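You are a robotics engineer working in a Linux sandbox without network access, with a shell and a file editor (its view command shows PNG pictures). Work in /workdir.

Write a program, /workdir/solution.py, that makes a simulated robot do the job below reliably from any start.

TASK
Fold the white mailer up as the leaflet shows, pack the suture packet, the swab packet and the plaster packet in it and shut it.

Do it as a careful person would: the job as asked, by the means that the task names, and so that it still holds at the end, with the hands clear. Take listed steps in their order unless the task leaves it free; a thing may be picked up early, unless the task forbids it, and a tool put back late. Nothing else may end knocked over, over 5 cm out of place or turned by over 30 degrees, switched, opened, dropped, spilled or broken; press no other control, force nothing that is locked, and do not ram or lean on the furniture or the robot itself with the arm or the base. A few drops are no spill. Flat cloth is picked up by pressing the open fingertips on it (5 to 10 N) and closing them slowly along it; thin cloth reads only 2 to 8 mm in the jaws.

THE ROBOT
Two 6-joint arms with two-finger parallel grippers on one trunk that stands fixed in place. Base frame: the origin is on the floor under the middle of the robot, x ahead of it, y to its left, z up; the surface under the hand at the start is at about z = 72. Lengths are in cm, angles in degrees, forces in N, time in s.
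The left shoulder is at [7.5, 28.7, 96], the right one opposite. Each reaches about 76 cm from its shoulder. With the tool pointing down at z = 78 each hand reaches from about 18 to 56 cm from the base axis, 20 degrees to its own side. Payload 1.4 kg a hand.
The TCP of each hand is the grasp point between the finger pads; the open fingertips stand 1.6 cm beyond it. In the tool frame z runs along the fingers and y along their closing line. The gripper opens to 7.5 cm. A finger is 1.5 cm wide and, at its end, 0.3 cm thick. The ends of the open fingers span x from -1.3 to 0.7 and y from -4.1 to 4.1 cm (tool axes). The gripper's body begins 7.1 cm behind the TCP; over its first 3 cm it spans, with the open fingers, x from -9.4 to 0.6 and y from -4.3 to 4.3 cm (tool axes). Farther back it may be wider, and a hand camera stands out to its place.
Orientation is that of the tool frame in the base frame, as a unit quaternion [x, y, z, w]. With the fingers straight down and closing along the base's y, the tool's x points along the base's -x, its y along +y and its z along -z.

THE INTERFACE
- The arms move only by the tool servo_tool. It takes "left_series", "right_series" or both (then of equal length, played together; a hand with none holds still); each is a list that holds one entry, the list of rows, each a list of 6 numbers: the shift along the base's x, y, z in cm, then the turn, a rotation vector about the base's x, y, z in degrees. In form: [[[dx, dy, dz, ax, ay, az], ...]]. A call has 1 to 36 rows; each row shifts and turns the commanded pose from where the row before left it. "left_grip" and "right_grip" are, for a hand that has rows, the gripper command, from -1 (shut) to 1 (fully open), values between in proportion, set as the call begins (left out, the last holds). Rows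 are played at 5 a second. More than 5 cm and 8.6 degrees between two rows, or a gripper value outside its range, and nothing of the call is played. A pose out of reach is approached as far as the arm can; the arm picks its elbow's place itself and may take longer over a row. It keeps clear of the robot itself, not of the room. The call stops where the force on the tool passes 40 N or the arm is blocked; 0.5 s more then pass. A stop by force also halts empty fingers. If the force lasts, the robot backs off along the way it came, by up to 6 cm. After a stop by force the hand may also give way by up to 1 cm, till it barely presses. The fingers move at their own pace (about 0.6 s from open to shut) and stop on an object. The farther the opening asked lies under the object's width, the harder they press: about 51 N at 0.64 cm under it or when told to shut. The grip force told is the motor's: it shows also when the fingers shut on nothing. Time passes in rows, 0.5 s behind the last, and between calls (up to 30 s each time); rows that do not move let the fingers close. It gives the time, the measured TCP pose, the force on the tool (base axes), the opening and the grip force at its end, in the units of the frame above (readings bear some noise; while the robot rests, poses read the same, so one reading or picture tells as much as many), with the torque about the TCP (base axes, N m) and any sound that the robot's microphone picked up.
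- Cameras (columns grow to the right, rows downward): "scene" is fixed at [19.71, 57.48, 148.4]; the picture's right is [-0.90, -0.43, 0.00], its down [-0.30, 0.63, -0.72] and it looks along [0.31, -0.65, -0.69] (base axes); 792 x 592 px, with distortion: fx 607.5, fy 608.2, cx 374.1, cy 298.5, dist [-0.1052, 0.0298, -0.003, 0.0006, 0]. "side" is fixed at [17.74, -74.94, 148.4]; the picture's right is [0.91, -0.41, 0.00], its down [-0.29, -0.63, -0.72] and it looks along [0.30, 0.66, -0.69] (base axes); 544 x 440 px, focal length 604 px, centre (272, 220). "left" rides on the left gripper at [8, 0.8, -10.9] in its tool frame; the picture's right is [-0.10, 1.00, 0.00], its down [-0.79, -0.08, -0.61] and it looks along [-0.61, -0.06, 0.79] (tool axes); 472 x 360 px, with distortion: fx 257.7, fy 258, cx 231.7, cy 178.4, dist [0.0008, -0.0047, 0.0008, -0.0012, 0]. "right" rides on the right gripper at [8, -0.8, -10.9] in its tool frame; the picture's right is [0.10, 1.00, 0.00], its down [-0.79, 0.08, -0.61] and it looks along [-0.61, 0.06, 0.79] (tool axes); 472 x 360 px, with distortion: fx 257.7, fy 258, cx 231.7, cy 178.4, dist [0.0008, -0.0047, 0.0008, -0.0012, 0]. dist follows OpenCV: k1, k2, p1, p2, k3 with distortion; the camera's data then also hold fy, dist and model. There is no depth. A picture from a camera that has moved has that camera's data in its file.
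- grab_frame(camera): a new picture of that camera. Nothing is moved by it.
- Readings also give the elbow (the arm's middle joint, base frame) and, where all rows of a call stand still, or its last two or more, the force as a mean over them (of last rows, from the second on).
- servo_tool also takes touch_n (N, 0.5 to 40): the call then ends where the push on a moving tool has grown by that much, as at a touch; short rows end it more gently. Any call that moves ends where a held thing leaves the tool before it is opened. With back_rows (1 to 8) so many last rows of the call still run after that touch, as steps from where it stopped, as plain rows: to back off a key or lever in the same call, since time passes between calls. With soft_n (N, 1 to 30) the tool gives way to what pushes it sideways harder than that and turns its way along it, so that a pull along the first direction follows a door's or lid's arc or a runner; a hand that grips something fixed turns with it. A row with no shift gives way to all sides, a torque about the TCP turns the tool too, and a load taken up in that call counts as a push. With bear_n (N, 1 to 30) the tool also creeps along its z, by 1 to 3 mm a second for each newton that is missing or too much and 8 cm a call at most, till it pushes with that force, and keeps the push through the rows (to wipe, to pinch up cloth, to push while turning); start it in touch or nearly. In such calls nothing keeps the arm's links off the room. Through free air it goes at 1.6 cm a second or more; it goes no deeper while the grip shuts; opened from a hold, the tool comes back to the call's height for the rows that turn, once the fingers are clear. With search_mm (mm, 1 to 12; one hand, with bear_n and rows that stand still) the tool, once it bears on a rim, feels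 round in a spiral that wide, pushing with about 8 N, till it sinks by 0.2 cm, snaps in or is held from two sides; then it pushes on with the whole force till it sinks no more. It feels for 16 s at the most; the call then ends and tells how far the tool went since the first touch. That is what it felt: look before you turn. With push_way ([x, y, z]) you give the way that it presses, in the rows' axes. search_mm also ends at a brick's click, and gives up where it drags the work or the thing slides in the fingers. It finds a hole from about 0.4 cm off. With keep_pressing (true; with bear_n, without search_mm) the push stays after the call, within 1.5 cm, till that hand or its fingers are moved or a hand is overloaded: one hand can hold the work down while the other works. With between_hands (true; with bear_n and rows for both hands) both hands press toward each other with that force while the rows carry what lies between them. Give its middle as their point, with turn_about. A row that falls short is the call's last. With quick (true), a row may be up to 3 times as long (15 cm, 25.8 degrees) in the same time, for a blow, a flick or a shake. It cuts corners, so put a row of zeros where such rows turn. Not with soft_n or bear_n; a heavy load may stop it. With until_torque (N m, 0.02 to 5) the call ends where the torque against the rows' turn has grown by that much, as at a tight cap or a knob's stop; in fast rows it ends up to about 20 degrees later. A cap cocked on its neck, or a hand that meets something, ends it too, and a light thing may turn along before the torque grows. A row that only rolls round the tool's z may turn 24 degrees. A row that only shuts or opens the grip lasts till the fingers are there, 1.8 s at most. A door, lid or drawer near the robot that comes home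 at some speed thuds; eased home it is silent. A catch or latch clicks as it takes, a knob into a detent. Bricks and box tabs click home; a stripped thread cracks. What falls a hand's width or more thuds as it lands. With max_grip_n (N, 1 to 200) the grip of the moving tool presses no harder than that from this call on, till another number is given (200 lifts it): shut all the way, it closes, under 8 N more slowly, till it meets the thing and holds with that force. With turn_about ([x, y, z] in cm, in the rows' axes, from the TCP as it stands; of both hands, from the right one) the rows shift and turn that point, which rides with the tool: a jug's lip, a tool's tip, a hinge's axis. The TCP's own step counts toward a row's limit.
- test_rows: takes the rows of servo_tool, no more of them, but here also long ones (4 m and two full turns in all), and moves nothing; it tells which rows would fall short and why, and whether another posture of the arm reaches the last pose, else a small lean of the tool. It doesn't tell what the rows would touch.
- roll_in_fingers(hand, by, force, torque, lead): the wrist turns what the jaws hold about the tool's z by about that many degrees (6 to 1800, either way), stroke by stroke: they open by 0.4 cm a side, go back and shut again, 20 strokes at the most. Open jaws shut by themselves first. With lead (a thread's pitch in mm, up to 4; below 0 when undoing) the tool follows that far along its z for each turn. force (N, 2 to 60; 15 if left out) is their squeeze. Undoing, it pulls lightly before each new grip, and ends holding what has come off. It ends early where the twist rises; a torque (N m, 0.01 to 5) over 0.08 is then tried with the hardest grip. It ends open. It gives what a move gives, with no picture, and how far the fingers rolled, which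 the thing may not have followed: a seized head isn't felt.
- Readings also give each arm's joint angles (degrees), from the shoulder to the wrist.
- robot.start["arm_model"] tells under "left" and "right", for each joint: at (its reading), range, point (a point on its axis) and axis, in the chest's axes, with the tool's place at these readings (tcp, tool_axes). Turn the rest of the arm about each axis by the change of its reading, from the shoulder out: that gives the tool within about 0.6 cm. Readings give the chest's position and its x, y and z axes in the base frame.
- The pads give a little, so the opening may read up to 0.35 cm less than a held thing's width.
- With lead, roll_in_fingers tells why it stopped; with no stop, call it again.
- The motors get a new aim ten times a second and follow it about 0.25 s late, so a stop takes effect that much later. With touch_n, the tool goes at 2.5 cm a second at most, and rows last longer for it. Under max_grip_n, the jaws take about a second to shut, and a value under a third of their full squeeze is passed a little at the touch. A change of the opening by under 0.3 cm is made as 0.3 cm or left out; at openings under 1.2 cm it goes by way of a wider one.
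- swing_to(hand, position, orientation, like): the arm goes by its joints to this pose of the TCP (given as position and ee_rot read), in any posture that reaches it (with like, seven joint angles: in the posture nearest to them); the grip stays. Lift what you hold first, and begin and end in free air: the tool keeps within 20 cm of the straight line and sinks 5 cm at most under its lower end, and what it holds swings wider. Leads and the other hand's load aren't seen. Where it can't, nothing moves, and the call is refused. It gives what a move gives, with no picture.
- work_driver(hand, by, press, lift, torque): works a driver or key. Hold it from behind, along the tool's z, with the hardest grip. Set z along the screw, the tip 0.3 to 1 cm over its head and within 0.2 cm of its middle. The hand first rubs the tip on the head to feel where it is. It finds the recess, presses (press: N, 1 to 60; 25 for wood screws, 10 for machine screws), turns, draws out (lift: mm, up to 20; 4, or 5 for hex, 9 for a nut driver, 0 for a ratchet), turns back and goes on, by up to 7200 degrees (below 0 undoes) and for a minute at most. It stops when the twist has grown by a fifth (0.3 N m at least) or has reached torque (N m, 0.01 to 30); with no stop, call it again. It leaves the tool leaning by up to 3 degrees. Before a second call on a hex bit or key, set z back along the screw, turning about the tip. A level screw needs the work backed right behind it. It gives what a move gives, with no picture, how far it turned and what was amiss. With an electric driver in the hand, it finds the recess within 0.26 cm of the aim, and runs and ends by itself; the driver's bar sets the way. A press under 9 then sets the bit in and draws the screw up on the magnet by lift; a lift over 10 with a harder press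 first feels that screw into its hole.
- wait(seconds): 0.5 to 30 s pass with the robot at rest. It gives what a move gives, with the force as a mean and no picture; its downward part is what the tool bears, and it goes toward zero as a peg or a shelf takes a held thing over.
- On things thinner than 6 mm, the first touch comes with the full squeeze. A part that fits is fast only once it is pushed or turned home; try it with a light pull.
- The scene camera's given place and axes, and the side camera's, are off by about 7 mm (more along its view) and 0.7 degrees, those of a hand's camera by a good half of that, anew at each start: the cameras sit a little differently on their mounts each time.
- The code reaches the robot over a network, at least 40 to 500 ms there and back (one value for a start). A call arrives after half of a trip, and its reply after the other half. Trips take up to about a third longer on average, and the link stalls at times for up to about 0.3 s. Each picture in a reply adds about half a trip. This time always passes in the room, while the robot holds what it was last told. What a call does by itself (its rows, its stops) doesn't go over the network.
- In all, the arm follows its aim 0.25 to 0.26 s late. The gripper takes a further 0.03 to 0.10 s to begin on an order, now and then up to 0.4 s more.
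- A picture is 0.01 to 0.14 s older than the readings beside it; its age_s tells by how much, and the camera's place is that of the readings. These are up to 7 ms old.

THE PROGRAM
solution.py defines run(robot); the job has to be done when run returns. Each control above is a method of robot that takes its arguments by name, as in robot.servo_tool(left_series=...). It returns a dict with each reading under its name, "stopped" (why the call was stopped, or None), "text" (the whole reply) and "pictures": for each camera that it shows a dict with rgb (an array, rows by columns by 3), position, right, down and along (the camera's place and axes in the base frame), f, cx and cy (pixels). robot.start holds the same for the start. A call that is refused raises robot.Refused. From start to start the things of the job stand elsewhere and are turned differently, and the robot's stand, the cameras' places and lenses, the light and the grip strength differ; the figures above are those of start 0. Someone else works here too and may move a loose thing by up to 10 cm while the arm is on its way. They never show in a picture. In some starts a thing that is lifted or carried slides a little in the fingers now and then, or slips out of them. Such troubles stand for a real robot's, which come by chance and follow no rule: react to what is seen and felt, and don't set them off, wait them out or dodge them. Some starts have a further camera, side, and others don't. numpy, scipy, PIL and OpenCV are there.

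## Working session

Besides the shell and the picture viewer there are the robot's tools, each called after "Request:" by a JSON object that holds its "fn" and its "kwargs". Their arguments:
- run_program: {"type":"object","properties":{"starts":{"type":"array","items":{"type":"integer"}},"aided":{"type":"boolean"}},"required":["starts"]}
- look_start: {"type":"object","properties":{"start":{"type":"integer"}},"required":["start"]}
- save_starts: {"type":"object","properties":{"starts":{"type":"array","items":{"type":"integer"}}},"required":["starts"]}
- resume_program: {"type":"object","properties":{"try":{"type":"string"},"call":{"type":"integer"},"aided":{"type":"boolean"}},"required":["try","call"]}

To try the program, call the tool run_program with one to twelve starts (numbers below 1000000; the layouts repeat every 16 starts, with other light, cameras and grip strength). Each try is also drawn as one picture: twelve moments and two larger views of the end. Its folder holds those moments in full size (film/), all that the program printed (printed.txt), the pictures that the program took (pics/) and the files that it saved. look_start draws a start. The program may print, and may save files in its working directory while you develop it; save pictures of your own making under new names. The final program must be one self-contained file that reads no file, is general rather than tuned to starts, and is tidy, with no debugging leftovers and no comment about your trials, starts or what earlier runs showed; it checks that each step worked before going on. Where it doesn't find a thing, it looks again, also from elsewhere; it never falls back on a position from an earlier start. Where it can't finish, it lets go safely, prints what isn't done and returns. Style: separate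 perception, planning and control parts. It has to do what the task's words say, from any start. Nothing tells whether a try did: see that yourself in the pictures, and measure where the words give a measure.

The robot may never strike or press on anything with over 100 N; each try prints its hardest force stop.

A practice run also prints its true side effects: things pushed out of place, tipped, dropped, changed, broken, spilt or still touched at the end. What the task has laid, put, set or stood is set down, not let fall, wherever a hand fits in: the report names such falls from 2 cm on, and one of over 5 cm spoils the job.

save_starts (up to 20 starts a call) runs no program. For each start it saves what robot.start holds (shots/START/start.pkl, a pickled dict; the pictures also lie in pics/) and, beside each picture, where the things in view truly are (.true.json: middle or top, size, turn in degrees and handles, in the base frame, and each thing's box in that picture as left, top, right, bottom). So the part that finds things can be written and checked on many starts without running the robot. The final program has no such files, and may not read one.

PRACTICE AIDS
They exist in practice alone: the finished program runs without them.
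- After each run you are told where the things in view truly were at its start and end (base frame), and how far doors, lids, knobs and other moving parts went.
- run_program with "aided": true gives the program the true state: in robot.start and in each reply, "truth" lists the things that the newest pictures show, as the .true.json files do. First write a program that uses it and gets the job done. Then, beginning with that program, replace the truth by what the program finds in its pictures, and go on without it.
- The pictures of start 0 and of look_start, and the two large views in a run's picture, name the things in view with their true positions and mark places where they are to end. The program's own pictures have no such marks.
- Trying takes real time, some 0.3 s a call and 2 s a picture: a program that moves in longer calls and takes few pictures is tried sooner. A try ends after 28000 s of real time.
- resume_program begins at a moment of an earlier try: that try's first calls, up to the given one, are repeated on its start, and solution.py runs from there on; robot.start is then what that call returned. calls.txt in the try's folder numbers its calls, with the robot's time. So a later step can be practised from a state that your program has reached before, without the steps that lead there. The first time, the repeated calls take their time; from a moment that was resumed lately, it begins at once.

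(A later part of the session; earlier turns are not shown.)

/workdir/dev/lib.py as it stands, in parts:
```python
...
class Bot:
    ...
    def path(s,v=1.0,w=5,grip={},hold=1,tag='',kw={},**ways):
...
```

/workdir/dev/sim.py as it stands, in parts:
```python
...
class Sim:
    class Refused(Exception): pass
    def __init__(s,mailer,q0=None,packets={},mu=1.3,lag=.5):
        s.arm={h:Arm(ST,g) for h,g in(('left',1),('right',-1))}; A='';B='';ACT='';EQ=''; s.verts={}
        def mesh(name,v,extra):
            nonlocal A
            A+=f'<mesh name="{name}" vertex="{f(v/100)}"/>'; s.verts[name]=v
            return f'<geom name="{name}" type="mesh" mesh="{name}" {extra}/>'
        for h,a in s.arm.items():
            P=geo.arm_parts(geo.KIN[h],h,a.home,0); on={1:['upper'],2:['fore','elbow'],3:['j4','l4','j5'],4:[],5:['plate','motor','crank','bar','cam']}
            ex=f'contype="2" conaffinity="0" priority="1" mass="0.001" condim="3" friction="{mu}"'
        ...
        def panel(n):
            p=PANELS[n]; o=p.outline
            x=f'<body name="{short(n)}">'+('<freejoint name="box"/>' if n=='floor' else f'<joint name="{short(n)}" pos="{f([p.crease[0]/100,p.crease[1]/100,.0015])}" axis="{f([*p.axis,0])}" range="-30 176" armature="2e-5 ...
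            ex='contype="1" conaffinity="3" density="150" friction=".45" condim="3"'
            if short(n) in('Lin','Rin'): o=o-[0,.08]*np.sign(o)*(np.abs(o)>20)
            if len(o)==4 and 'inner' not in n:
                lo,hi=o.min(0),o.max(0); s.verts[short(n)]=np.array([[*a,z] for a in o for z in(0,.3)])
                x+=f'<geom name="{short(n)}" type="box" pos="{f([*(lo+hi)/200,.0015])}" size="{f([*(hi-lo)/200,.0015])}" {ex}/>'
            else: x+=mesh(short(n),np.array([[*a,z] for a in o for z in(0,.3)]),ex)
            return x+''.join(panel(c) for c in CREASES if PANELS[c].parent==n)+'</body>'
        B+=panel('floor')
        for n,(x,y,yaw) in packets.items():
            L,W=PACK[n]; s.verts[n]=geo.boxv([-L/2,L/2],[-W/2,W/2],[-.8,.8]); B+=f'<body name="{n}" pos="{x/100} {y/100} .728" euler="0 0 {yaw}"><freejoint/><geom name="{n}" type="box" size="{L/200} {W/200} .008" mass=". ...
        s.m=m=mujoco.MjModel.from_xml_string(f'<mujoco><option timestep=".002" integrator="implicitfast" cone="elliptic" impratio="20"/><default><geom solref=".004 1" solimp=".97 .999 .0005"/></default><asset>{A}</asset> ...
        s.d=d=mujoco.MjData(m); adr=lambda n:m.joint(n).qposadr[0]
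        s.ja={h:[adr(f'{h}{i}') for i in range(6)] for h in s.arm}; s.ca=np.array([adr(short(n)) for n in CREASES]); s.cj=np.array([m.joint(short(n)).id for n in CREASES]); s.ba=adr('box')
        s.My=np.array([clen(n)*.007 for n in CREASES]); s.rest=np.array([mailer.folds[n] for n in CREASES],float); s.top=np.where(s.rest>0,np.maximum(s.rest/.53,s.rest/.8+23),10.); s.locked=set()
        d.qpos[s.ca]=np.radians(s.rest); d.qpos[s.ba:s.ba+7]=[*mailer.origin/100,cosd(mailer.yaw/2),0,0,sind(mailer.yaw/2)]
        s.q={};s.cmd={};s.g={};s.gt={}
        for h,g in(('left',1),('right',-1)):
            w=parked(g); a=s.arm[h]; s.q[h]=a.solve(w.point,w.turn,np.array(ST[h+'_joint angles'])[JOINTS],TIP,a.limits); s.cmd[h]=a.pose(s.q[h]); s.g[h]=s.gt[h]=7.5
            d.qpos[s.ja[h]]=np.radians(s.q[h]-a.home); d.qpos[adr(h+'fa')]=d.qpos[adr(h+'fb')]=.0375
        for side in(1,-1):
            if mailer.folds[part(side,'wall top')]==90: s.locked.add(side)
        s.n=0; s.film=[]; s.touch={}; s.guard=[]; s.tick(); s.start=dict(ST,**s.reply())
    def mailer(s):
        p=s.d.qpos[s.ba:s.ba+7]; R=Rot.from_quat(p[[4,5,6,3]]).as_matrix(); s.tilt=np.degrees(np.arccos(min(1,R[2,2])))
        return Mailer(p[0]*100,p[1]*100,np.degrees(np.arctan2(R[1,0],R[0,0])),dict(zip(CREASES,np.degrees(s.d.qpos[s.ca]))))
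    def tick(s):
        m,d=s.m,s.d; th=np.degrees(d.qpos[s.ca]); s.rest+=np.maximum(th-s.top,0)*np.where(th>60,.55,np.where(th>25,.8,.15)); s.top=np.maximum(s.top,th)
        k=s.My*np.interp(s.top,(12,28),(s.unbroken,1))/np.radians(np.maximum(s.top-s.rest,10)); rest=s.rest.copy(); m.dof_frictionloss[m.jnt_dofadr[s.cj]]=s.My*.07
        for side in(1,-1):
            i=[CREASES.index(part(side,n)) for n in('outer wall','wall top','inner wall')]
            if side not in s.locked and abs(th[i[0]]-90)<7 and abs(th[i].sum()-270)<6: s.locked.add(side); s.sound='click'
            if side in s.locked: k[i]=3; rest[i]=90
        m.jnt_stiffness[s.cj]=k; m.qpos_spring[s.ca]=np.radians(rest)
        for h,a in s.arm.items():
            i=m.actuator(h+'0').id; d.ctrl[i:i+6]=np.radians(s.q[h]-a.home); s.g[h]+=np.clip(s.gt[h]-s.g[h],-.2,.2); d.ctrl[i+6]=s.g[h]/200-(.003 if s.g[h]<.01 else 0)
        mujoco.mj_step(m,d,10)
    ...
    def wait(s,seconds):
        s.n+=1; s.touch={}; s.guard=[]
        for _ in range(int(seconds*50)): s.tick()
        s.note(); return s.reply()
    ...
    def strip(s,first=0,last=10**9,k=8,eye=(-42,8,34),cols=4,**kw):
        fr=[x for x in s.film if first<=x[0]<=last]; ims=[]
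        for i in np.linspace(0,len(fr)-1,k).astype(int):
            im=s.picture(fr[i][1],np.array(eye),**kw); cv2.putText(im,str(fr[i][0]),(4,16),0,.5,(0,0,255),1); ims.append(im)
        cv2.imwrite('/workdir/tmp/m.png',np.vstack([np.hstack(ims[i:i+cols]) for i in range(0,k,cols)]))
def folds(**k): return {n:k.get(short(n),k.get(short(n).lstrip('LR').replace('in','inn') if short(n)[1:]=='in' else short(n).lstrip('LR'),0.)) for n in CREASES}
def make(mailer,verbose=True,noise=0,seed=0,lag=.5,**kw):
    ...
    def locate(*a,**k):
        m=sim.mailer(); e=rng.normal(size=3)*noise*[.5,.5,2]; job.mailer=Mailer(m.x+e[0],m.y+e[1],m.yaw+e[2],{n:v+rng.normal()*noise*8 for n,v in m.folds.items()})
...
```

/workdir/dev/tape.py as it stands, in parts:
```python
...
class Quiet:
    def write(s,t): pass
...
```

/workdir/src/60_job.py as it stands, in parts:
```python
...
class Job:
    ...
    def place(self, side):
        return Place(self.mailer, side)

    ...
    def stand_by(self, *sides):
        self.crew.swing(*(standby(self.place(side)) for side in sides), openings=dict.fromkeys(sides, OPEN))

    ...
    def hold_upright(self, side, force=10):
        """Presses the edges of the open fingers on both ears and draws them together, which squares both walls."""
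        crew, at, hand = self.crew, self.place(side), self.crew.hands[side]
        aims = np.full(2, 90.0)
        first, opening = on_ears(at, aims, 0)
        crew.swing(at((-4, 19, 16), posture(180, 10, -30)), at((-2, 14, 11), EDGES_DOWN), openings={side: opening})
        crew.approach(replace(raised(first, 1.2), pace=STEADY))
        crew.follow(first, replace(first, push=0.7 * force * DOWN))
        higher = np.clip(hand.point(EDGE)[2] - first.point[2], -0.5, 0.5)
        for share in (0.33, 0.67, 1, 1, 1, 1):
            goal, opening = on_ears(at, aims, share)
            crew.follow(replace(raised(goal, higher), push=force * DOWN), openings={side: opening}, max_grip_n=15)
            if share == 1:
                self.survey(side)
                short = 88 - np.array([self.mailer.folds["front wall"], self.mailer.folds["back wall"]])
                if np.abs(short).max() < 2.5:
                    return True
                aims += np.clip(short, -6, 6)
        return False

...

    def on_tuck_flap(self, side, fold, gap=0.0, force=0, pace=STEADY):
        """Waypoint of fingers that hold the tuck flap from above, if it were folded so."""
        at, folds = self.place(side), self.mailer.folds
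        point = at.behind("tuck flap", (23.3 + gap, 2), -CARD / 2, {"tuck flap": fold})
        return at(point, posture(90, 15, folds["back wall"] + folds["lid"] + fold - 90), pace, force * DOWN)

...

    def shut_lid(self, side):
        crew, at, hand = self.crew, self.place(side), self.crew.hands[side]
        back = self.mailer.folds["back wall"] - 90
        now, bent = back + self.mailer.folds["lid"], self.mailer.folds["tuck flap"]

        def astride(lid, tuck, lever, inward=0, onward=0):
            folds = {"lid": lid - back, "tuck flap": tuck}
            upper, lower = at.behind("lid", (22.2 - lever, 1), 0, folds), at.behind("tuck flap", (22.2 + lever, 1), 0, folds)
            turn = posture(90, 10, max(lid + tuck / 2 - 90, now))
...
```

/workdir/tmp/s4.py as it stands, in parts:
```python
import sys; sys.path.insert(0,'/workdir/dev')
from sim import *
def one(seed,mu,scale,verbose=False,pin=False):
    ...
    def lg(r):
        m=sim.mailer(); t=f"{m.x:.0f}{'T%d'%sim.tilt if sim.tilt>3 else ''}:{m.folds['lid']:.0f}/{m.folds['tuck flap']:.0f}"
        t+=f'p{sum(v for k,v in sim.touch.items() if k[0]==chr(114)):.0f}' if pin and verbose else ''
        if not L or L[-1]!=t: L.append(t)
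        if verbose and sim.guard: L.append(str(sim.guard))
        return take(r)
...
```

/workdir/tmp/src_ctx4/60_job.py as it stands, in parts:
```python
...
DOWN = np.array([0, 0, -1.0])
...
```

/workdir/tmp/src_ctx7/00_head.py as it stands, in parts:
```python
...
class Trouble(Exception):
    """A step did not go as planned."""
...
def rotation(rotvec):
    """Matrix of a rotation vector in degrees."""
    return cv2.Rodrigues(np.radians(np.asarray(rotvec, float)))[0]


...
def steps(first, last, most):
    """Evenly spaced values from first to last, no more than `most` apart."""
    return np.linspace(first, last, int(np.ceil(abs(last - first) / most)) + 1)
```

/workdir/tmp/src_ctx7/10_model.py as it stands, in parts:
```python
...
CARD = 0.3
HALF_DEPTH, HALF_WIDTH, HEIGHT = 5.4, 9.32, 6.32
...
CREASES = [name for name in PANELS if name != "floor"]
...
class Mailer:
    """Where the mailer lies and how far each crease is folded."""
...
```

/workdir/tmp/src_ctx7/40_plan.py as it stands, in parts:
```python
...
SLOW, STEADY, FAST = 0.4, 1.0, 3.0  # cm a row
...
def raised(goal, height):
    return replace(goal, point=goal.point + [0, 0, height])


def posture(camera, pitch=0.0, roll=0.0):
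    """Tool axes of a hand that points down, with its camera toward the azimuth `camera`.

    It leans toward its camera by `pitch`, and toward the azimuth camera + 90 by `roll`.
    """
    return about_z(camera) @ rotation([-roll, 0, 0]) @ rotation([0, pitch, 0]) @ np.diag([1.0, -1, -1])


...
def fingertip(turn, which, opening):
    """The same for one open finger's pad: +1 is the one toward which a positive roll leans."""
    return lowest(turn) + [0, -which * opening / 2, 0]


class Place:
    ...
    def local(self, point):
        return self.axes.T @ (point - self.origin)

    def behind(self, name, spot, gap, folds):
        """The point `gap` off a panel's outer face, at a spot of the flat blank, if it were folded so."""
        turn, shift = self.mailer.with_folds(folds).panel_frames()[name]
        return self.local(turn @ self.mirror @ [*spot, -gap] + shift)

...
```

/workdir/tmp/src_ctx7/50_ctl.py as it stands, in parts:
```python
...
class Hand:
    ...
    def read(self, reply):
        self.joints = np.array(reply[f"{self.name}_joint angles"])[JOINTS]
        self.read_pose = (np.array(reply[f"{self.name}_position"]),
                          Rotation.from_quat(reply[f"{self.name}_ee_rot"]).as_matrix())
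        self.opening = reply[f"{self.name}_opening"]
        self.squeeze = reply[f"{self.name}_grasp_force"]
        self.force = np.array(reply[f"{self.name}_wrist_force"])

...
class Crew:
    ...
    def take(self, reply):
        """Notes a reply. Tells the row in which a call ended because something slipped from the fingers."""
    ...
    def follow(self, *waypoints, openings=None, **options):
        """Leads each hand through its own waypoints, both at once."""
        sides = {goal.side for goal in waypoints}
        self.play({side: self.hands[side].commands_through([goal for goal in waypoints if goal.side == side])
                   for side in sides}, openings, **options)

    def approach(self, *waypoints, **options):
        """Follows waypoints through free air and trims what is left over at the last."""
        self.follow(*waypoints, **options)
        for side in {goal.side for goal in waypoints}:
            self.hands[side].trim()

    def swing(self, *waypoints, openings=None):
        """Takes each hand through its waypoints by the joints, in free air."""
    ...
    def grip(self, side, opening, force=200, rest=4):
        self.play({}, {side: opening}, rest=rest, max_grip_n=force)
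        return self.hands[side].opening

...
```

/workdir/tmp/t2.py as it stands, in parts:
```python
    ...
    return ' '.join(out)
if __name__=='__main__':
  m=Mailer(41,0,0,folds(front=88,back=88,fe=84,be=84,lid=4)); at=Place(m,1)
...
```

View /workdir/tmp/m.png

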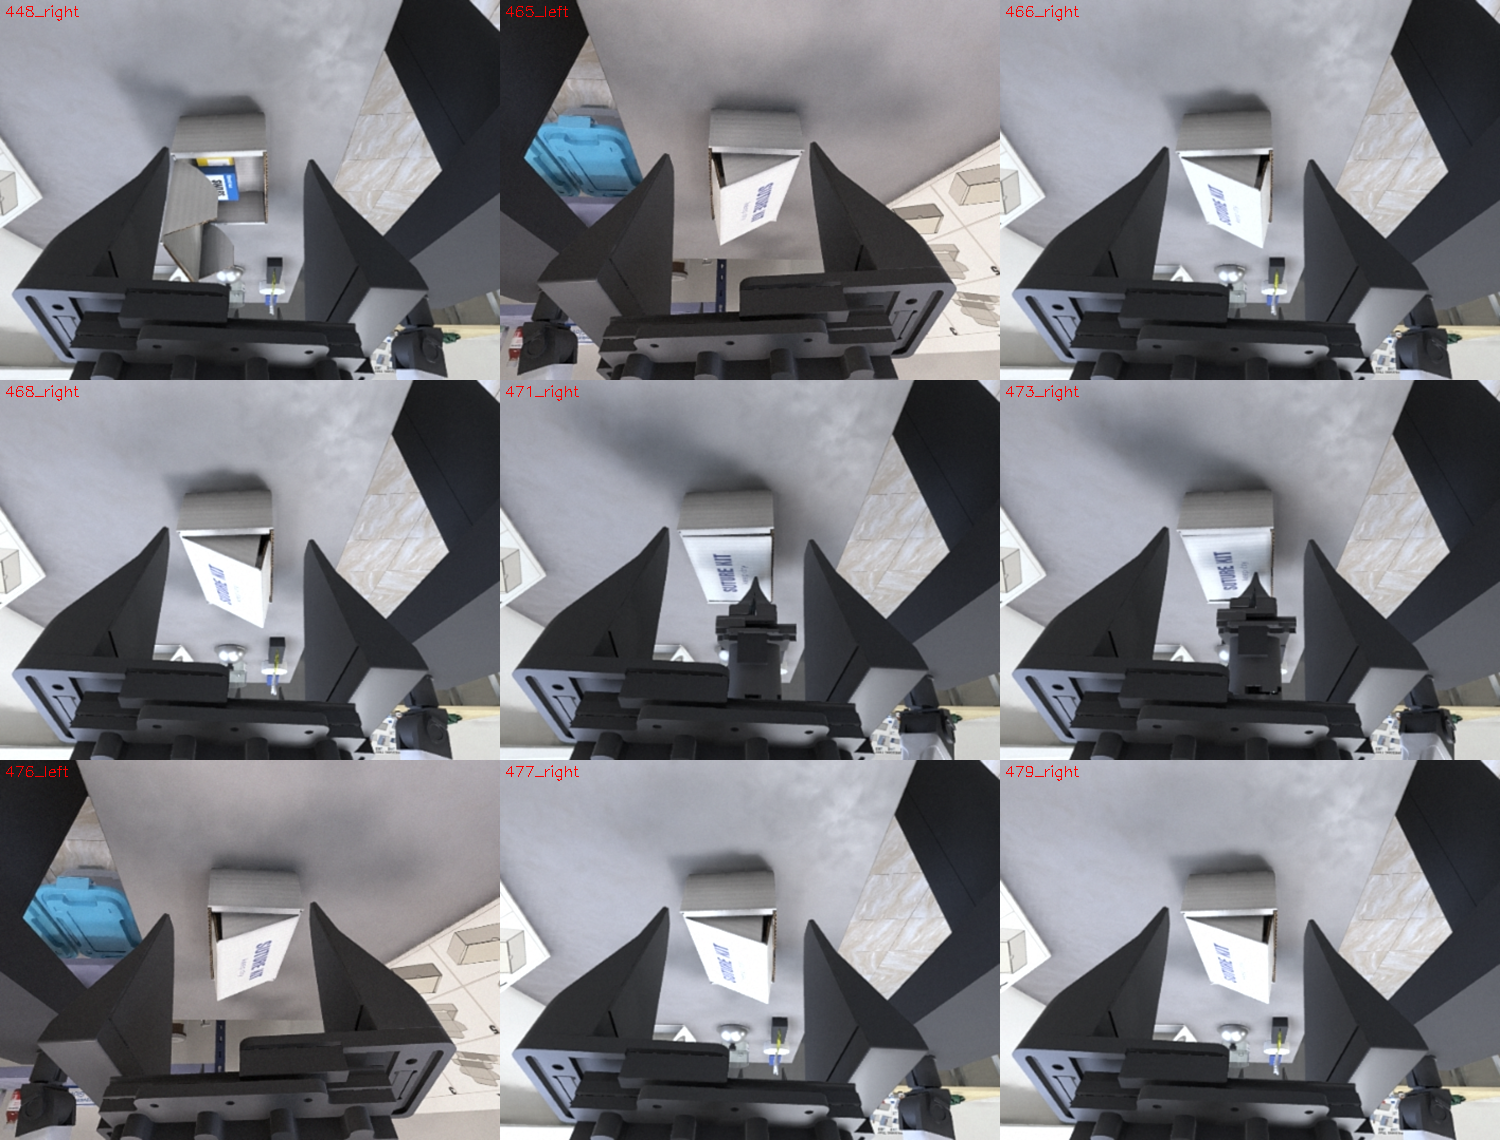

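```bash
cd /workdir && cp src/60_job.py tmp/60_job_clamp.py
python3 - <<'E'
s=open('dev/sim.py').read()
s=s.replace('range="-30 176"','range="-40 172"')
s=s.replace("s.top=np.where(s.rest>0,np.maximum(s.rest/.53,s.rest/.8+23),10.)","s.top=s.rest/.56+10")
s=s.replace("s.rest+=np.maximum(th-s.top,0)*np.where(th>60,.55,np.where(th>25,.8,.15));","s.rest+=np.maximum(th-s.top,0)*.56;")
s=s.replace("=s.My*.07","=s.My*.12")
s=s.replace("""ex='contype="1" conaffinity="3" density="150" friction=".45" condim="3"'""","""ex=f'contype="1" conaffinity="3" density="150" friction="{card}" condim="3"'""").replace("mu=1.3,lag=.5):","mu=1.3,lag=.5,card=.45):")
open('dev/sim.py','w').write(s)
E
cat > tmp/s5.py <<'E'
import sys; sys.path.insert(0,'/workdir/dev')
from sim import *
def hold(tmax,wmax,card):
    sim=Sim(Mailer(41,0,0,folds(front=89.4,back=91,fe=90,be=90,inn=90,top=90,out=90,wing=max(90,(wmax-10)*.56),tuck=91,lid=89)),card=card); sim.check=False
    for n,mx in(('lid',92),('tuck flap',tmax),('left lid wing',wmax),('right lid wing',wmax)):
        i=CREASES.index(n); sim.top[i]=mx; sim.rest[i]=(mx-10)*.56
    for n in('front wall','back wall'): sim.My[CREASES.index(n)]*=30
    sim.wait(6); m=sim.mailer(); return f"{m.folds['lid']:.0f}/{m.folds['tuck flap']:.0f}"
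for card in(.3,.45,.8):
    for wmax in(172,140,110): print(card,'wing',wmax,*[f'{t}:{hold(t,wmax,card)}' for t in(112,120,130,140,172)])
E
python3 tmp/s5.py
```

```text
0.3 wing 172 112:89/91 120:88/92 130:85/94 140:77/100 172:53/99
0.3 wing 140 112:89/91 120:89/91 130:87/93 140:84/95 172:66/105
0.3 wing 110 112:89/91 120:89/91 130:89/91 140:88/92 172:77/100
0.45 wing 172 112:89/91 120:89/91 130:87/93 140:82/97 172:59/105
0.45 wing 140 112:89/91 120:89/91 130:89/91 140:87/93 172:73/102
0.45 wing 110 112:89/91 120:89/91 130:89/91 140:89/91 172:85/95
0.8 wing 172 112:89/91 120:89/91 130:89/91 140:87/92 172:65/105
0.8 wing 140 112:89/91 120:89/91 130:89/91 140:89/91 172:82/96
0.8 wing 110 112:89/91 120:89/91 130:89/91 140:89/91 172:89/91
```

```bash
cd /workdir && python3 - <<'E'
s=open('src/60_job.py').read()
i=s.index('    def shut_lid')
s=s[:i]+'''    def pin_side_wall(self, side, force=16):
        """Holds the box down with one fingertip on top of a side wall; the other one finds the wall's outer face."""
        crew, at, turn = self.crew, self.place(side), posture(180, 28, -50)
        goal = at((1, 8.6, HEIGHT + CARD), turn, SLOW, at=fingertip(turn, -1, 1.2))
        crew.swing(replace(goal, point=goal.point + at.axes @ [0, 6, 5]), openings={side: 1.2})
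        crew.approach(replace(goal, point=goal.point + at.axes @ [0, 1.2, 0.5], pace=STEADY))
        crew.follow(goal, replace(goal, push=at.axes @ [0, -2, -force]))

    def shut_lid(self, side, v=-1):
        crew, at, hand = self.crew, self.place(side), self.crew.hands[side]
        back = self.mailer.folds["back wall"] - 90
        now, bent = back + self.mailer.folds["lid"], self.mailer.folds["tuck flap"]

        def astride(lid, tuck, onward=0, lever=3.6):
            folds = {"lid": lid - back, "tuck flap": tuck}
            upper, lower = at.behind("lid", (22.2 - lever, v), 0, folds), at.behind("tuck flap", (22.2 + lever, v), 0, folds)
            turn = posture(90, 15, max(lid + tuck / 2 - 90, 0))
            push = rotation([0, -lid, 0]) @ [-onward, 0, -1.5]
            return at((upper + lower) / 2, turn, 0.7, push), abs((upper - lower) @ turn[:, 1])

        def lid_now(lid, tuck):
            planned, true = (at.local(point) - [HALF_DEPTH, 0, HEIGHT] for point in (astride(lid, tuck)[0].point, hand.point()))
            return lid + np.degrees(np.arctan2(-true[0], true[2]) - np.arctan2(-planned[0], planned[2]))

        def pressing(lid, lean, gap=0.0, force=2):
            turn = posture(90, 15, lean)
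            point = at.behind("lid", (19.0, v), gap, {"lid": lid - back})
            return at(point, turn, 0.6, force * DOWN, fingertip(turn, -1, 4.8))

        turn = posture(90, 15, max(now - 25, 0))
        over = [at(at.behind("tuck flap", (25.8, v), 0, {"tuck flap": fold}), turn, 0.6, 2 * DOWN, fingertip(turn, 1, 4.8))
                for fold in steps(bent, 122, 12)]
        first = replace(over[0], push=np.zeros(3))
        crew.swing(replace(first, point=first.point + at.axes @ [0, 12, 2.5]), openings={side: 4.8})
        crew.approach(replace(raised(first, 2), pace=2))
        crew.follow(first, *over[1:])
        lid, onward = now, 0
        for _ in range(14):
            goal, opening = astride(lid, 115, onward)
            crew.follow(goal, openings={side: opening}, max_grip_n=12)
            reached = lid_now(lid, 115)
            if reached > 64:
                break
            onward = np.clip(onward + (lid - reached - 2) / 3, 1.5, 9)
            lid = min(reached + 11, 70)
        else:
            raise Trouble("the lid does not come down")
        crew.follow(pressing(76, 22), pressing(83, 10), pressing(90, -3), openings={side: 4.8})
        crew.follow(pressing(90, -3, force=12), rest=3)
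        crew.follow(pressing(90, -3), pressing(90, -3, 2, 0), replace(pressing(90, 0, 10, 0), pace=2))
        self.stand_by(side)
'''
open('src/60_job.py','w').write(s)
E
cat > tmp/s4.py <<'E'
import sys; sys.path.insert(0,'/workdir/dev')
from sim import *
def one(seed,mu,scale,card,verbose=False,pin=True,lid=0,tuck=42):
    sim,job=make(Mailer(41,0,0,folds(front=89,back=90,fe=90,be=90,inn=90,top=90,out=90,wing=93,tuck=tuck,lid=lid)),verbose=False,noise=.15,seed=seed,mu=mu,card=card)
    sim.check=verbose; sim.My*=scale; sim.m.body_mass[sim.m.body('floor').id]+=.03
    for n in('front wall','back wall'): sim.My[CREASES.index(n)]*=20
    job.stand_by(1,-1)
    if pin: job.pin_side_wall(-1)
    job.locate(); n=sim.n; take=job.crew.take; L=[]
    def lg(r):
        m=sim.mailer(); t=f"{'' if abs(m.x-41)<.5 else '%.0f'%m.x}{'' if abs(m.yaw)<3 else 'Y%.0f'%m.yaw}{'T%d'%sim.tilt if sim.tilt>3 else ''}:{m.folds['lid']:.0f}/{m.folds['tuck flap']:.0f}"
        if not L or L[-1]!=t: L.append(t)
        if verbose and sim.guard: L.append(str(sim.guard))
        return take(r)
    job.crew.take=lg
    try: job.shut_lid(1)
    except Trouble as e: L.append(str(e))
    print(seed,mu,scale,card,'max%d'%sim.top[CREASES.index('tuck flap')],*L[1:])
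    if verbose: sim.strip(n+3,n+23,k=8,eye=(-38,38,14),at=(0,0,10))
CASES=((0,1,1.2,.6),(1,1,1.7,.45),(2,.7,1,.8),(3,.7,1.5,.45),(4,1.2,.7,.8),(5,1.2,1.4,.6))
if __name__=='__main__':
  for c in CASES: one(*c)
  for c in CASES: one(*c,lid=10)
E
python3 tmp/s4.py
```

```text
0 1 1.2 0.6 max124 :1/111 :2/123 :5/118 :7/118 :9/116 :26/99 :53/74 :64/96 :69/93 :70/92 :71/91 :75/70 :80/69 :74/68 :42/67
1 1 1.7 0.45 max113 :1/103 :1/114 :6/112 :7/110 :9/108 :14/103 :42/67 :59/82 :68/94 :70/92 :73/63 :87/44 :76/54 :76/55
2 0.7 1 0.8 max124 :2/112 :2/123 :5/118 :7/117 :13/113 :37/91 :58/91 :72/90 :84/63 :86/51 :51/60 :50/61
3 0.7 1.5 0.45 max115 :1/102 :2/116 :5/113 :7/112 :9/110 :15/105 :42/74 :56/90 :59/107 :62/110 :65/111 :66/110 :68/109 :68/99 :76/97 :45/65 :44/63
4 1.2 0.7 0.8 max119 :2/117 :3/117 :6/117 :6/116 :29/93 :50/101 :59/111 :61/119 :64/119 :66/119 :67/118 :68/118 :70/98 :75/96 :68/98 :64/98
5 1.2 1.4 0.6 max118 :1/102 :1/116 :3/115 :4/113 :6/112 :9/109 :36/76 :55/94 :58/114 :60/118 :62/118 :63/117 :64/116 :65/116 :66/99 :71/98 :64/99 :38/66
0 1 1.2 0.6 max116 :15/109 :16/116 :28/108 :35/106 :45/105 :55/105 :65/107 :68/111 :70/100 :77/97 :72/99 :71/99
1 1 1.7 0.45 max105 :17/98 :16/105 :24/101 :29/97 :45/83 :60/89 :68/93 :70/92 :73/58 :87/41 :76/49 :76/51
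2 0.7 1 0.8 max114 :19/105 :18/114 :32/104 :44/100 :58/99 :60/101 :61/100 :62/100 :62/101 :62/102 :77/99 :93/87 :92/87 :92/88
3 0.7 1.5 0.45 max103 :19/94 :18/103 :32/96 :42/93 :54/93 :63/96 :67/94 :68/93 :69/92 :73/57 :81/56 :74/55 :43/54
4 1.2 0.7 0.8 max118 :17/115 :19/115 :27/114 :32/113 :43/110 :55/111 :60/116 :63/118 :65/118 :66/118 :68/117 :70/98 :76/96 :68/98 :64/98
5 1.2 1.4 0.6 max115 :11/42 :17/99 :16/108 :28/103 :40/100 :54/100 :60/110 :63/115 :64/115 :65/114 :66/114 :68/98 :73/97 :66/98 :40/66
```

```bash
cd /workdir && python3 - <<'E'
s=open('src/60_job.py').read()
i=s.index('    def shut_lid')
s=s[:i]+'''    def shut_lid(self, side, v=-1, opening=4.6, radius=9.1):
        """One finger keeps the tuck flap bent just enough to pass the front wall while the other brings the lid down."""
        crew, at, hand = self.crew, self.place(side), self.crew.hands[side]
        back = self.mailer.folds["back wall"] - 90
        now, bent = back + self.mailer.folds["lid"], self.mailer.folds["tuck flap"]
        hinge = at.behind("lid", (11.72, v), -CARD / 2, {})

        def astride(lid, inward):
            turn = posture(90, 15, max(lid - 30, 0))
            outward = rotation([0, -lid - 27, 0]) @ -DOWN
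            push = -inward * outward + rotation([0, -lid, 0]) @ [-1.5 * (lid > now), 0, 0]
            return at(hinge + radius * outward, turn, 0.7, push, fingertip(turn, 1, opening))

        def pressing(lid, lean, gap=0.0, force=2):
            turn = posture(90, 15, lean)
            point = at.behind("lid", (18.6, v), gap, {"lid": lid - back})
            return at(point, turn, 0.6, force * DOWN, fingertip(turn, -1, 5.4))

        turn = posture(90, 15, max(now - 30, 0))
        over = [at(at.behind("tuck flap", (26.3, v), 0, {"tuck flap": fold}), turn, 0.6, 2 * DOWN, fingertip(turn, 1, opening))
                for fold in steps(bent, 110, 12)]
        first = replace(over[0], push=np.zeros(3))
        crew.swing(replace(first, point=first.point + at.axes @ [0, 12, 2.5]), openings={side: opening})
        crew.approach(replace(raised(first, 2), pace=2))
        crew.follow(first, *over[1:])
        inward = 2.5
        for lid in (now, 15, 28, 40, 50, 58, 67):
            goal = astride(max(lid, now), inward)
            crew.follow(goal)
            inward = np.clip(inward + 2 * (np.linalg.norm((at.local(hand.point(goal.at)) - hinge)[::2]) - radius), -1, 7)
            if np.linalg.norm(hand.point(goal.at) - goal.point) > 3:
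                raise Trouble("the lid does not come down")
        crew.follow(pressing(74, 28), pressing(81, 16), pressing(90, 0), openings={side: 5.4})
        crew.follow(pressing(90, 0, force=12), rest=3)
        crew.follow(pressing(90, 0), pressing(90, 0, 2, 0), replace(pressing(90, 0, 10, 0), pace=2))
        self.stand_by(side)
'''
open('src/60_job.py','w').write(s)
s=open('tmp/s4.py').read()
s=s.replace("  for c in CASES: one(*c)\n","  for c in CASES: one(*c,lid=10,pin=False)\n")
open('tmp/s4.py','w').write(s)
E
python3 tmp/s4.py;  python3 -c "
import sys; sys.path.insert(0,'tmp')
from s4 import *
import sim as S
S.Sim.all=True; S.Sim.watch=('lid','tuck'); S.Sim.who='lrLRtf'; S.Sim.every=12
one(*CASES[4],True,lid=10)" | cut -c1-260 | tail -12
```

```text
0 1 1.2 0.6 max119 :20/96 :20/114 :24/119 :35/119 42:44/115 42:53/115 42:60/114 42:68/111 42:84/95 :92/88 :91/88
1 1 1.7 0.45 max112 :20/88 :20/106 42:24/108 42:30/112 43:41/111 43:51/110 43:58/109 43:67/107 :85/94 :92/88 :91/88
2 0.7 1 0.8 max118 :20/95 :20/114 :25/117 :37/117 42:47/115 42:55/113 42:62/113 42:69/111 42:82/96 42:92/88 42:91/88
3 0.7 1.5 0.45 max104 :21/83 42:23/99 42:29/104 44:44/90 44:54/85 44:63/75 44:69/72 44:76/71 44:85/55 44:87/46 44:49/49 44:48/50
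4 1.2 0.7 0.8 max127 :11/42 :17/110 :18/127 :24/126 :33/123 :44/123 :54/123 :62/123 :70/121 40:92/88 40:91/88
5 1.2 1.4 0.6 max122 T3:21/88 T3:21/109 :24/116 :33/122 44:47/104 44:55/101 44:59/99 44:59/100 44:83/65 44:86/53 44:49/58 44:48/60
0 1 1.2 0.6 max116 :15/101 :16/117 :18/117 :26/116 :38/116 :49/116 :58/116 :66/116 :70/99 :76/97 :73/99 :71/99
1 1 1.7 0.45 max115 :16/88 :17/109 :22/112 :28/116 :38/116 :48/116 :57/116 :65/116 :66/99 :76/98 :72/99 :70/100
2 0.7 1 0.8 max120 :18/96 :19/116 :25/117 :36/117 :48/118 :57/118 :65/119 :73/119 :87/92 :92/88 :91/88
3 0.7 1.5 0.45 max116 :18/87 :19/106 :25/112 :34/115 :45/115 :55/116 :58/116 :65/116 :65/98 :74/97 :68/99 :66/99
4 1.2 0.7 0.8 max115 :16/111 :22/115 :26/115 :31/115 :43/115 :49/115 :55/115 :62/116 :68/95 :73/94 :68/95 :65/73
5 1.2 1.4 0.6 max118 :11/42 :16/92 :17/112 :23/115 :30/115 :41/115 :51/116 :56/116 42:64/116 42:66/76 42:71/70 42:38/67 42:37/65
     4 41.0 0.0 T0 lid=11 tuck=42 r.fb0>Rtop:5.1 Rfe>Rout:0.6 Rfe>Rin:0.1 Rbe>Rout:0.7
     5 41.0 -0.0 T0 lid=11 tuck=42 r.fb0>Rtop:15.3 Rfe>Rout:1.1 Rfe>Rin:0.5 Rbe>Rout:1.4 Rbe>Rin:0.1
     7 41.0 -0.0 T0 lid=11 tuck=42 r.fa0>Rwing:0.3 r.fb0>Rtop:15.4 Rfe>Rout:1.5 Rfe>Rin:0.4 Rbe>Rout:1.8 Rbe>Rin:0.5
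     7 41.0 -0.0 T0 lid=15 tuck=90 l.fb0>tuck:2.1 r.fa0>Rwing:0.4 r.fb0>Rtop:14.5 Rfe>Rout:0.7 Rfe>Rin:0.3 Rbe>Rout:0.9 Rbe>Rin:0.4
     9 41.0 -0.1 T0 lid=26 tuck=115 l.fb0>tuck:5.0 r.fa0>Rwing:1.8 r.fb0>Rtop:14.9 Rfe>Rin:0.3 Rwing>tuck:2.8 Rbe>Rin:0.3
     12 41.0 -0.1 T0 lid=44 tuck=115 l.fa0>lid:1.7 l.fb0>tuck:10.2 r.fa0>Rwing:8.3 r.fb0>Rtop:19.9 Rfe>Rout:0.2 Rfe>Rin:3.5 Rwing>tuck:7.5 Lbe>Ltop:1.2 Rbe>Rtop:2.7 Rbe>Rin:3.2
     14 41.1 -0.3 T0 lid=58 tuck=116 l.fa0>lid:1.9 l.fb0>tuck:16.0 r.fa0>Rwing:17.0 r.fb0>Rtop:29.2 Rfe>Rout:0.3 Rfe>Rin:4.2 Rwing>tuck:12.3 Lbe>Ltop:6.0 Rbe>Rout:0.4 Rbe>Rtop:13.7 Rbe>Rin:0.7
     15 41.2 -0.5 T0 lid=65 tuck=100 l.fa0>lid:9.5 l.fb0>tuck:2.7 r.fa0>lid:4.4 r.fa0>Rwing:2.5 r.fb0>Rtop:18.9 Rfe>Rout:0.1 Rfe>Rin:0.5 Rbe>Rtop:1.2 Rbe>Rin:0.5
     16 41.2 -0.5 T0 lid=69 tuck=95 l.fa0>lid:16.9 r.fa0>lid:13.4 r.fa0>Rwing:3.0 r.fb0>Rtop:28.3 front>tuck:1.7 Rfe>Rout:0.2 Rfe>Rin:0.7 Lbe>Ltop:2.0 Rbe>Rout:0.2 Rbe>Rtop:5.1 Rbe>Rin:0.7
     17 41.2 -0.5 T0 lid=71 tuck=94 r.fa0>lid:18.8 r.fa0>Rwing:3.2 r.fb0>Rtop:25.5 front>tuck:1.9 Rfe>Rout:1.3 Rfe>Rin:9.3 Lbe>Lout:0.1 Lbe>Ltop:1.6 Rbe>Rout:2.2 Rbe>Rtop:1.6 Rbe>Rin:9.5
     18 41.2 -0.4 T0 lid=66 tuck=96 r.fa0>lid:5.1 r.fa0>Rwing:2.4 r.fb0>Rtop:18.2 front>tuck:1.1 Rfe>Rout:0.2 Rfe>Rin:0.5 Rbe>Rout:0.2 Rbe>Rin:0.5
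4 1.2 0.7 0.8 max115 :16/111 :22/115 :26/115 :31/115 :43/115 :49/115 :55/115 :62/116 :68/95 :73/94 :68/95 :65/73
```

```bash
cd /workdir && python3 - <<'E'
s=open('src/60_job.py').read()
s=s.replace("goal = at((1, 8.6, HEIGHT + CARD), turn, SLOW, at=fingertip(turn, -1, 1.2))","goal = at((1, 8.75, HEIGHT + CARD), turn, SLOW, at=fingertip(turn, 1, 1.2))")
open('src/60_job.py','w').write(s)
s=open('tmp/s4.py').read()
s=s.replace("  for c in CASES: one(*c,lid=10,pin=False)\n","  for c in CASES: one(*c,lid=0)\n  for c in CASES: one(*c,lid=18)\n")
open('tmp/s4.py','w').write(s)
E
python3 tmp/s4.py;  python3 -c "
import sys; sys.path.insert(0,'tmp')
from s4 import *
import sim as S
S.Sim.watch=('lid','tuck'); S.Sim.who='lr'; S.Sim.every=12
one(*CASES[4],True,lid=10)" | cut -c1-420 | tail -12
```

```text
0 1 1.2 0.6 max129 :2/100 :2/118 :5/125 :4/129 :14/129 :26/128 :36/128 :48/128 :28/120 :33/124 36Y22T13:22/92 37Y20T14:22/73
1 1 1.7 0.45 max133 :2/94 :2/111 :5/122 :5/129 :10/133 the lid does not come down
2 0.7 1 0.8 max129 :2/99 :2/119 :5/123 :7/129 :14/129 :28/128 :38/128 :50/129 :75/101 :89/90 :89/91
3 0.7 1.5 0.45 max128 :2/93 :2/111 :4/124 :5/126 :15/127 the lid does not come down
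4 1.2 0.7 0.8 max129 :2/109 :3/128 :6/127 :7/130 :15/129 :27/128 :37/129 :51/128 :33/119 :39/120 :31/74 :30/73
5 1.2 1.4 0.6 max132 :2/95 :2/113 :6/125 :4/128 :10/133 the lid does not come down
0 1 1.2 0.6 max121 :29/92 :29/113 :28/119 :37/120 :47/120 :57/120 :64/120 :73/120 :88/92 :92/88 :91/88 :91/89
1 1 1.7 0.45 max117 :30/78 :30/101 :29/113 :36/116 :45/117 :55/118 :62/117 :70/117 :85/94 :92/88 :91/89
2 0.7 1 0.8 max121 :31/89 :30/112 :30/118 :39/118 :50/117 :59/117 :67/118 :75/118 :87/92 :92/88 :91/88
3 0.7 1.5 0.45 max115 :31/79 :32/97 :32/111 :40/115 :51/115 :60/115 :67/114 :75/113 :83/96 :92/88 :91/88
4 1.2 0.7 0.8 max127 :29/106 :28/126 :29/126 :38/121 :48/121 :58/122 :65/122 :74/122 :85/94 :92/88 :91/88
5 1.2 1.4 0.6 max122 :30/85 :29/107 :28/118 :37/121 :47/122 :57/122 :65/122 :73/122 :80/98 :86/93 :85/94
0 1 1.2 0.6 max121 :17/98 :17/116 :24/120 :35/120 :46/121 :56/122 :63/122 :72/121 :87/92 :92/88 :91/88 :91/89
1 1 1.7 0.45 max121 :18/89 :18/107 :23/111 :30/120 :41/121 :51/121 :59/120 :67/120 :84/95 :92/88 :91/89 :90/90
2 0.7 1 0.8 max120 :11/42 :18/96 :18/116 :25/118 :36/118 :48/118 :57/119 :65/119 :73/120 :87/93 :92/88 :91/88
3 0.7 1.5 0.45 max117 :20/84 :21/104 :27/110 :37/117 :49/117 :58/117 :65/116 :74/114 :83/96 :92/88 :91/89
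4 1.2 0.7 0.8 max128 :16/111 :16/128 :23/127 :33/123 :43/123 :54/123 :62/123 :71/123 :84/95 :92/88 :91/88
5 1.2 1.4 0.6 max124 :17/91 :18/111 :24/117 :33/123 :46/124 :56/124 :64/124 :73/123 :79/98 :86/94 :85/94 :84/95
     4 41.0 0.0 T0 lid=11 tuck=42 r.fa0>Rtop:4.3
     5 41.0 -0.0 T0 lid=11 tuck=42 r.fa0>Rtop:14.9
     6 41.0 -0.0 T0 lid=11 tuck=42 r.fa0>Rtop:15.2
     7 41.0 -0.0 T0 lid=15 tuck=87 l.fb0>tuck:2.3 r.fa0>Rtop:15.0
     9 41.0 -0.1 T0 lid=23 tuck=127 l.fb0>tuck:1.9 r.fa0>Rtop:11.4 r.fb0>Rout:5.9
     11 41.0 -0.1 T0 lid=43 tuck=123 l.fa0>lid:1.1 l.fb0>tuck:1.8 r.fa0>Rtop:13.6 r.fb0>Rout:7.8
     14 41.0 -0.2 T0 lid=63 tuck=123 l.fa0>lid:1.3 l.fb0>tuck:1.9 r.fa0>Rtop:13.5 r.fa0>Rin:1.3 r.fb0>Rout:8.7
     15 41.0 -0.2 T0 lid=70 tuck=103 l.fa0>lid:4.4 l.fb0>tuck:2.6 r.fa0>Rtop:14.4 r.fa0>Rin:1.4 r.fb0>Rout:9.7
     15 41.0 -0.2 T0 lid=84 tuck=95 l.fa0>lid:4.5 r.fa0>Rwing:4.7 r.fa0>Rtop:18.7 r.fa0>Rin:2.6 r.fb0>Rout:11.1
     17 41.0 -0.2 T0 lid=92 tuck=88 r.fa0>Rtop:16.8 r.fa0>Rin:0.7 r.fb0>Rout:11.1
     18 41.0 -0.2 T0 lid=91 tuck=88 r.fa0>Rtop:17.1 r.fa0>Rin:0.8 r.fb0>Rout:11.5
4 1.2 0.7 0.8 max128 :16/111 :16/128 :23/127 :33/123 :43/123 :54/123 :62/123 :71/123 :84/95 :92/88 :91/88
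```

View /workdir/tmp/m.png

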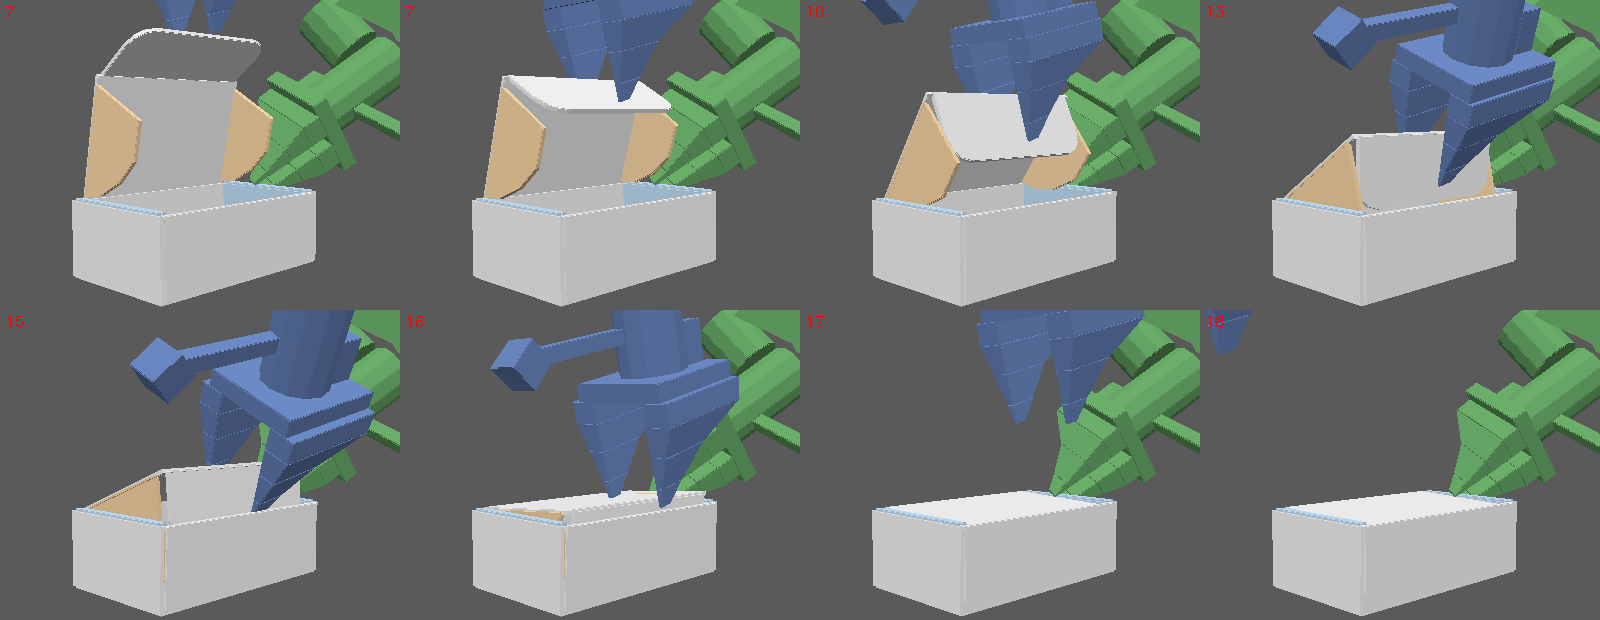

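```bash
cd /workdir && python3 - <<'E'
s=open('src/60_job.py').read()
i=s.index('    def on_tuck_flap'); j=s.index('    def pin_side_wall')
s=s[:i]+'''    def on_tuck_flap(self, side, fold, lid=None, gap=0.0, push=(0, 0, 0), pace=STEADY):
        """Waypoint of fingers that hold the tuck flap from above, if it and the lid were folded so."""
        at, folds = self.place(side), self.mailer.folds
        lid = folds["lid"] if lid is None else lid
        point = at.behind("tuck flap", (23.3 + gap, 2), -CARD / 2, {"tuck flap": fold, "lid": lid})
        return at(point, posture(90, 15, folds["back wall"] + lid + fold - 90), pace, push)

    def hold_lid(self, side):
        crew, now = self.crew, self.mailer.folds["tuck flap"]
        above = self.on_tuck_flap(side, now, gap=6.5)
        crew.swing(self.place(side)((0, 16, 26), posture(90, 15)), above, openings={side: 5})
        crew.approach(above)
        crew.follow(self.on_tuck_flap(side, now))
        crew.grip(side, 0, 40)
        crew.follow(self.on_tuck_flap(side, now, push=8 * DOWN))
        return crew.hands[side].opening > 0.1

    def let_go_of_lid(self, side, fold, lid=None):
        crew = self.crew
        crew.follow(self.on_tuck_flap(side, fold, lid))
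        crew.grip(side, 4, rest=2)
        crew.follow(self.on_tuck_flap(side, fold, lid, 7, pace=2))
        crew.swing(self.place(side)((-3, 16, 24), posture(90, 15)))
        self.stand_by(side)

    def bend_tuck_flap(self, side):
        """With the tuck flap in the fingers: folds it, then eases the lid's stiff crease by leaning the lid forward."""
        now, lid = self.mailer.folds["tuck flap"], self.mailer.folds["lid"]
        self.crew.follow(*(self.on_tuck_flap(side, fold, push=np.interp(fold, (30, 60), (8, 3)) * DOWN)
                           for fold in [*steps(now, 92 - max(lid, 0), 10), 70, 55]))
        self.crew.follow(*(self.on_tuck_flap(side, 42, max(fold, lid), push=(-onward, 0, -4))
                           for fold, onward in ((0, 0), (10, 3), (20, 3), (30, 2), (42, 1))))
        self.let_go_of_lid(side, 42, max(20, lid))

'''+s[j:]
s=s.replace("for lid in (now, 15, 28, 40, 50, 58, 67):","for lid in (now, 28, 40, 50, 57, 64):")
s=s.replace('''        crew.follow(pressing(74, 28), pressing(81, 16), pressing(90, 0), openings={side: 5.4})
        crew.follow(pressing(90, 0, force=12), rest=3)
''','''        crew.follow(pressing(72, 16), pressing(79, 6), openings={side: 5.4})
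        self.let_go_of_side_wall(-side)
        crew.follow(pressing(90, 0), pressing(90, 0, force=12), rest=3)
''')
s=s.replace('''    def shut_lid''','''    def let_go_of_side_wall(self, side):
        at, hand, turn = self.place(side), self.crew.hands[side], posture(180, 28, -50)
        point = at.local(hand.point())
        self.crew.follow(at(point, turn, SLOW), at(point + [0, 2, 1.5], turn), at(point + [0, 7, 5], turn, FAST))
        self.stand_by(side)

    def shut_lid''')
open('src/60_job.py','w').write(s)
s=open('tmp/s4.py').read()
s=s.replace("lid=0,tuck=42","lid=0,tuck=0").replace("    if pin: job.pin_side_wall(-1)\n","    job.hold_lid(1); job.locate(); job.pin_side_wall(-1)\n").replace("try: job.shut_lid(1)","try: job.bend_tuck_flap(1); job.locate(); L.append('|'); job.shut_lid(1)")
s=s[:s.index("  for c in CASES")]+"  for c in CASES: one(*c)\n  for c in CASES: one(c[0]+10,*c[1:])\n"
open('tmp/s4.py','w').write(s)
E
python3 tmp/s4.py;  python3 -c "
import sys; sys.path.insert(0,'tmp')
from s4 import *
one(*CASES[4],True)" | cut -c1-620 | tail -12
```

```text
0 1 1.2 0.6 max119 :0/54 :41/41 :17/43 :18/43 :17/43 :17/44 | :17/44 :18/44 :29/87 :28/113 :36/116 :46/118 :56/119 :62/119 :68/119 :69/102 Y-4:79/98 Y-4:92/88 Y-4:91/88
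1 1 1.7 0.45 max121 :1/53 :44/38 :21/41 :21/42 :20/42 :18/43 :19/43 | :19/43 :31/77 :32/101 :36/106 :45/121 :54/121 :61/120 :66/119 :67/102 40Y-6:76/100 40Y-6:77/100 40Y-6:92/88 40Y-6:91/89 40Y-6:90/90
2 0.7 1 0.8 max115 :1/55 :44/38 :21/41 :21/42 :18/42 :19/42 | :19/42 :19/43 :33/86 :33/109 :41/113 :52/113 :61/115 :68/116 :73/116 :74/100 Y-4:76/99 Y-4:76/100 Y-4:92/88 Y-4:91/88
3 0.7 1.5 0.45 max117 :1/54 :45/36 :21/41 :19/42 :20/42 | :20/42 :35/78 :35/96 :43/106 :52/117 :61/118 :67/117 :72/116 :72/101 Y-6:76/100 Y-6:92/88 Y-6:91/89
4 1.2 0.7 0.8 max125 :0/55 :43/39 :19/42 :18/43 | :19/43 :30/103 :29/123 :39/119 :48/119 :58/120 :65/120 :70/119 :74/101 43Y-10T14:89/90 43Y-15:89/90 43Y-15:89/91
5 1.2 1.4 0.6 max123 :-1/55 :39/43 :17/44 :16/44 | :17/45 :26/90 :26/110 :36/115 :45/123 :55/124 :62/124 :67/123 :65/103 Y-7:75/100 Y-7:92/88 Y-7:91/89
10 1 1.2 0.6 max122 :-0/53 :42/39 :19/42 :19/43 :17/44 :18/44 | :18/44 :29/90 :29/111 :38/115 :47/121 :57/122 :63/122 :69/122 :70/102 Y-5:78/99 Y-5:92/88 Y-5:91/88 Y-5:91/89
11 1 1.7 0.45 max122 :1/54 :45/37 :22/41 :21/42 :19/42 | :20/42 :35/77 :35/99 :38/108 :47/122 :56/122 :62/121 :68/119 :68/102 Y-5:78/99 Y-5:92/88 40Y-5:91/89 40Y-5:89/90
12 0.7 1 0.8 max115 :6/54 :48/34 :24/40 :23/40 :20/39 :21/39 | :21/40 :22/40 :40/81 :40/106 :46/109 :55/115 :64/116 :70/116 :75/115 :76/99 Y-4:79/98 Y-4:92/88 Y-4:91/88
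13 0.7 1.5 0.45 max115 :2/53 :45/35 :22/40 :21/40 :20/41 | :20/41 :36/76 :37/94 :45/104 :53/115 :62/115 :68/115 :73/114 :74/101 Y-4:80/98 Y-4:92/88 Y-4:91/88
14 1.2 0.7 0.8 max120 :0/54 :43/38 :20/41 :19/42 | :19/43 :20/43 :26/98 :26/117 :37/115 :47/115 :57/116 :63/117 :69/118 :74/100 43Y-12T12:90/90 43Y-13:90/90
15 1.2 1.4 0.6 max125 :3/56 :43/39 :20/44 :20/43 :18/41 | :19/41 :31/85 :31/108 :40/115 :48/125 :58/125 :65/125 :70/124 :69/102 Y-7:78/99 Y-7:92/88 Y-7:91/89 Y-7:90/90
4 1.2 0.7 0.8 max125 ['GUARD 2.4 j4 beam'] :0/55 ['GUARD 2.4 j4 beam'] :43/39 ['GUARD 0.0 j4 beam'] :19/42 ['GUARD 1.9 motor beam'] :19/42 :18/43 | :19/43 :30/103 :29/123 :39/119 :48/119 :58/120 :65/120 :70/119 :74/101 43Y-10T14:89/90 43Y-15:89/90 43Y-15:89/91
```

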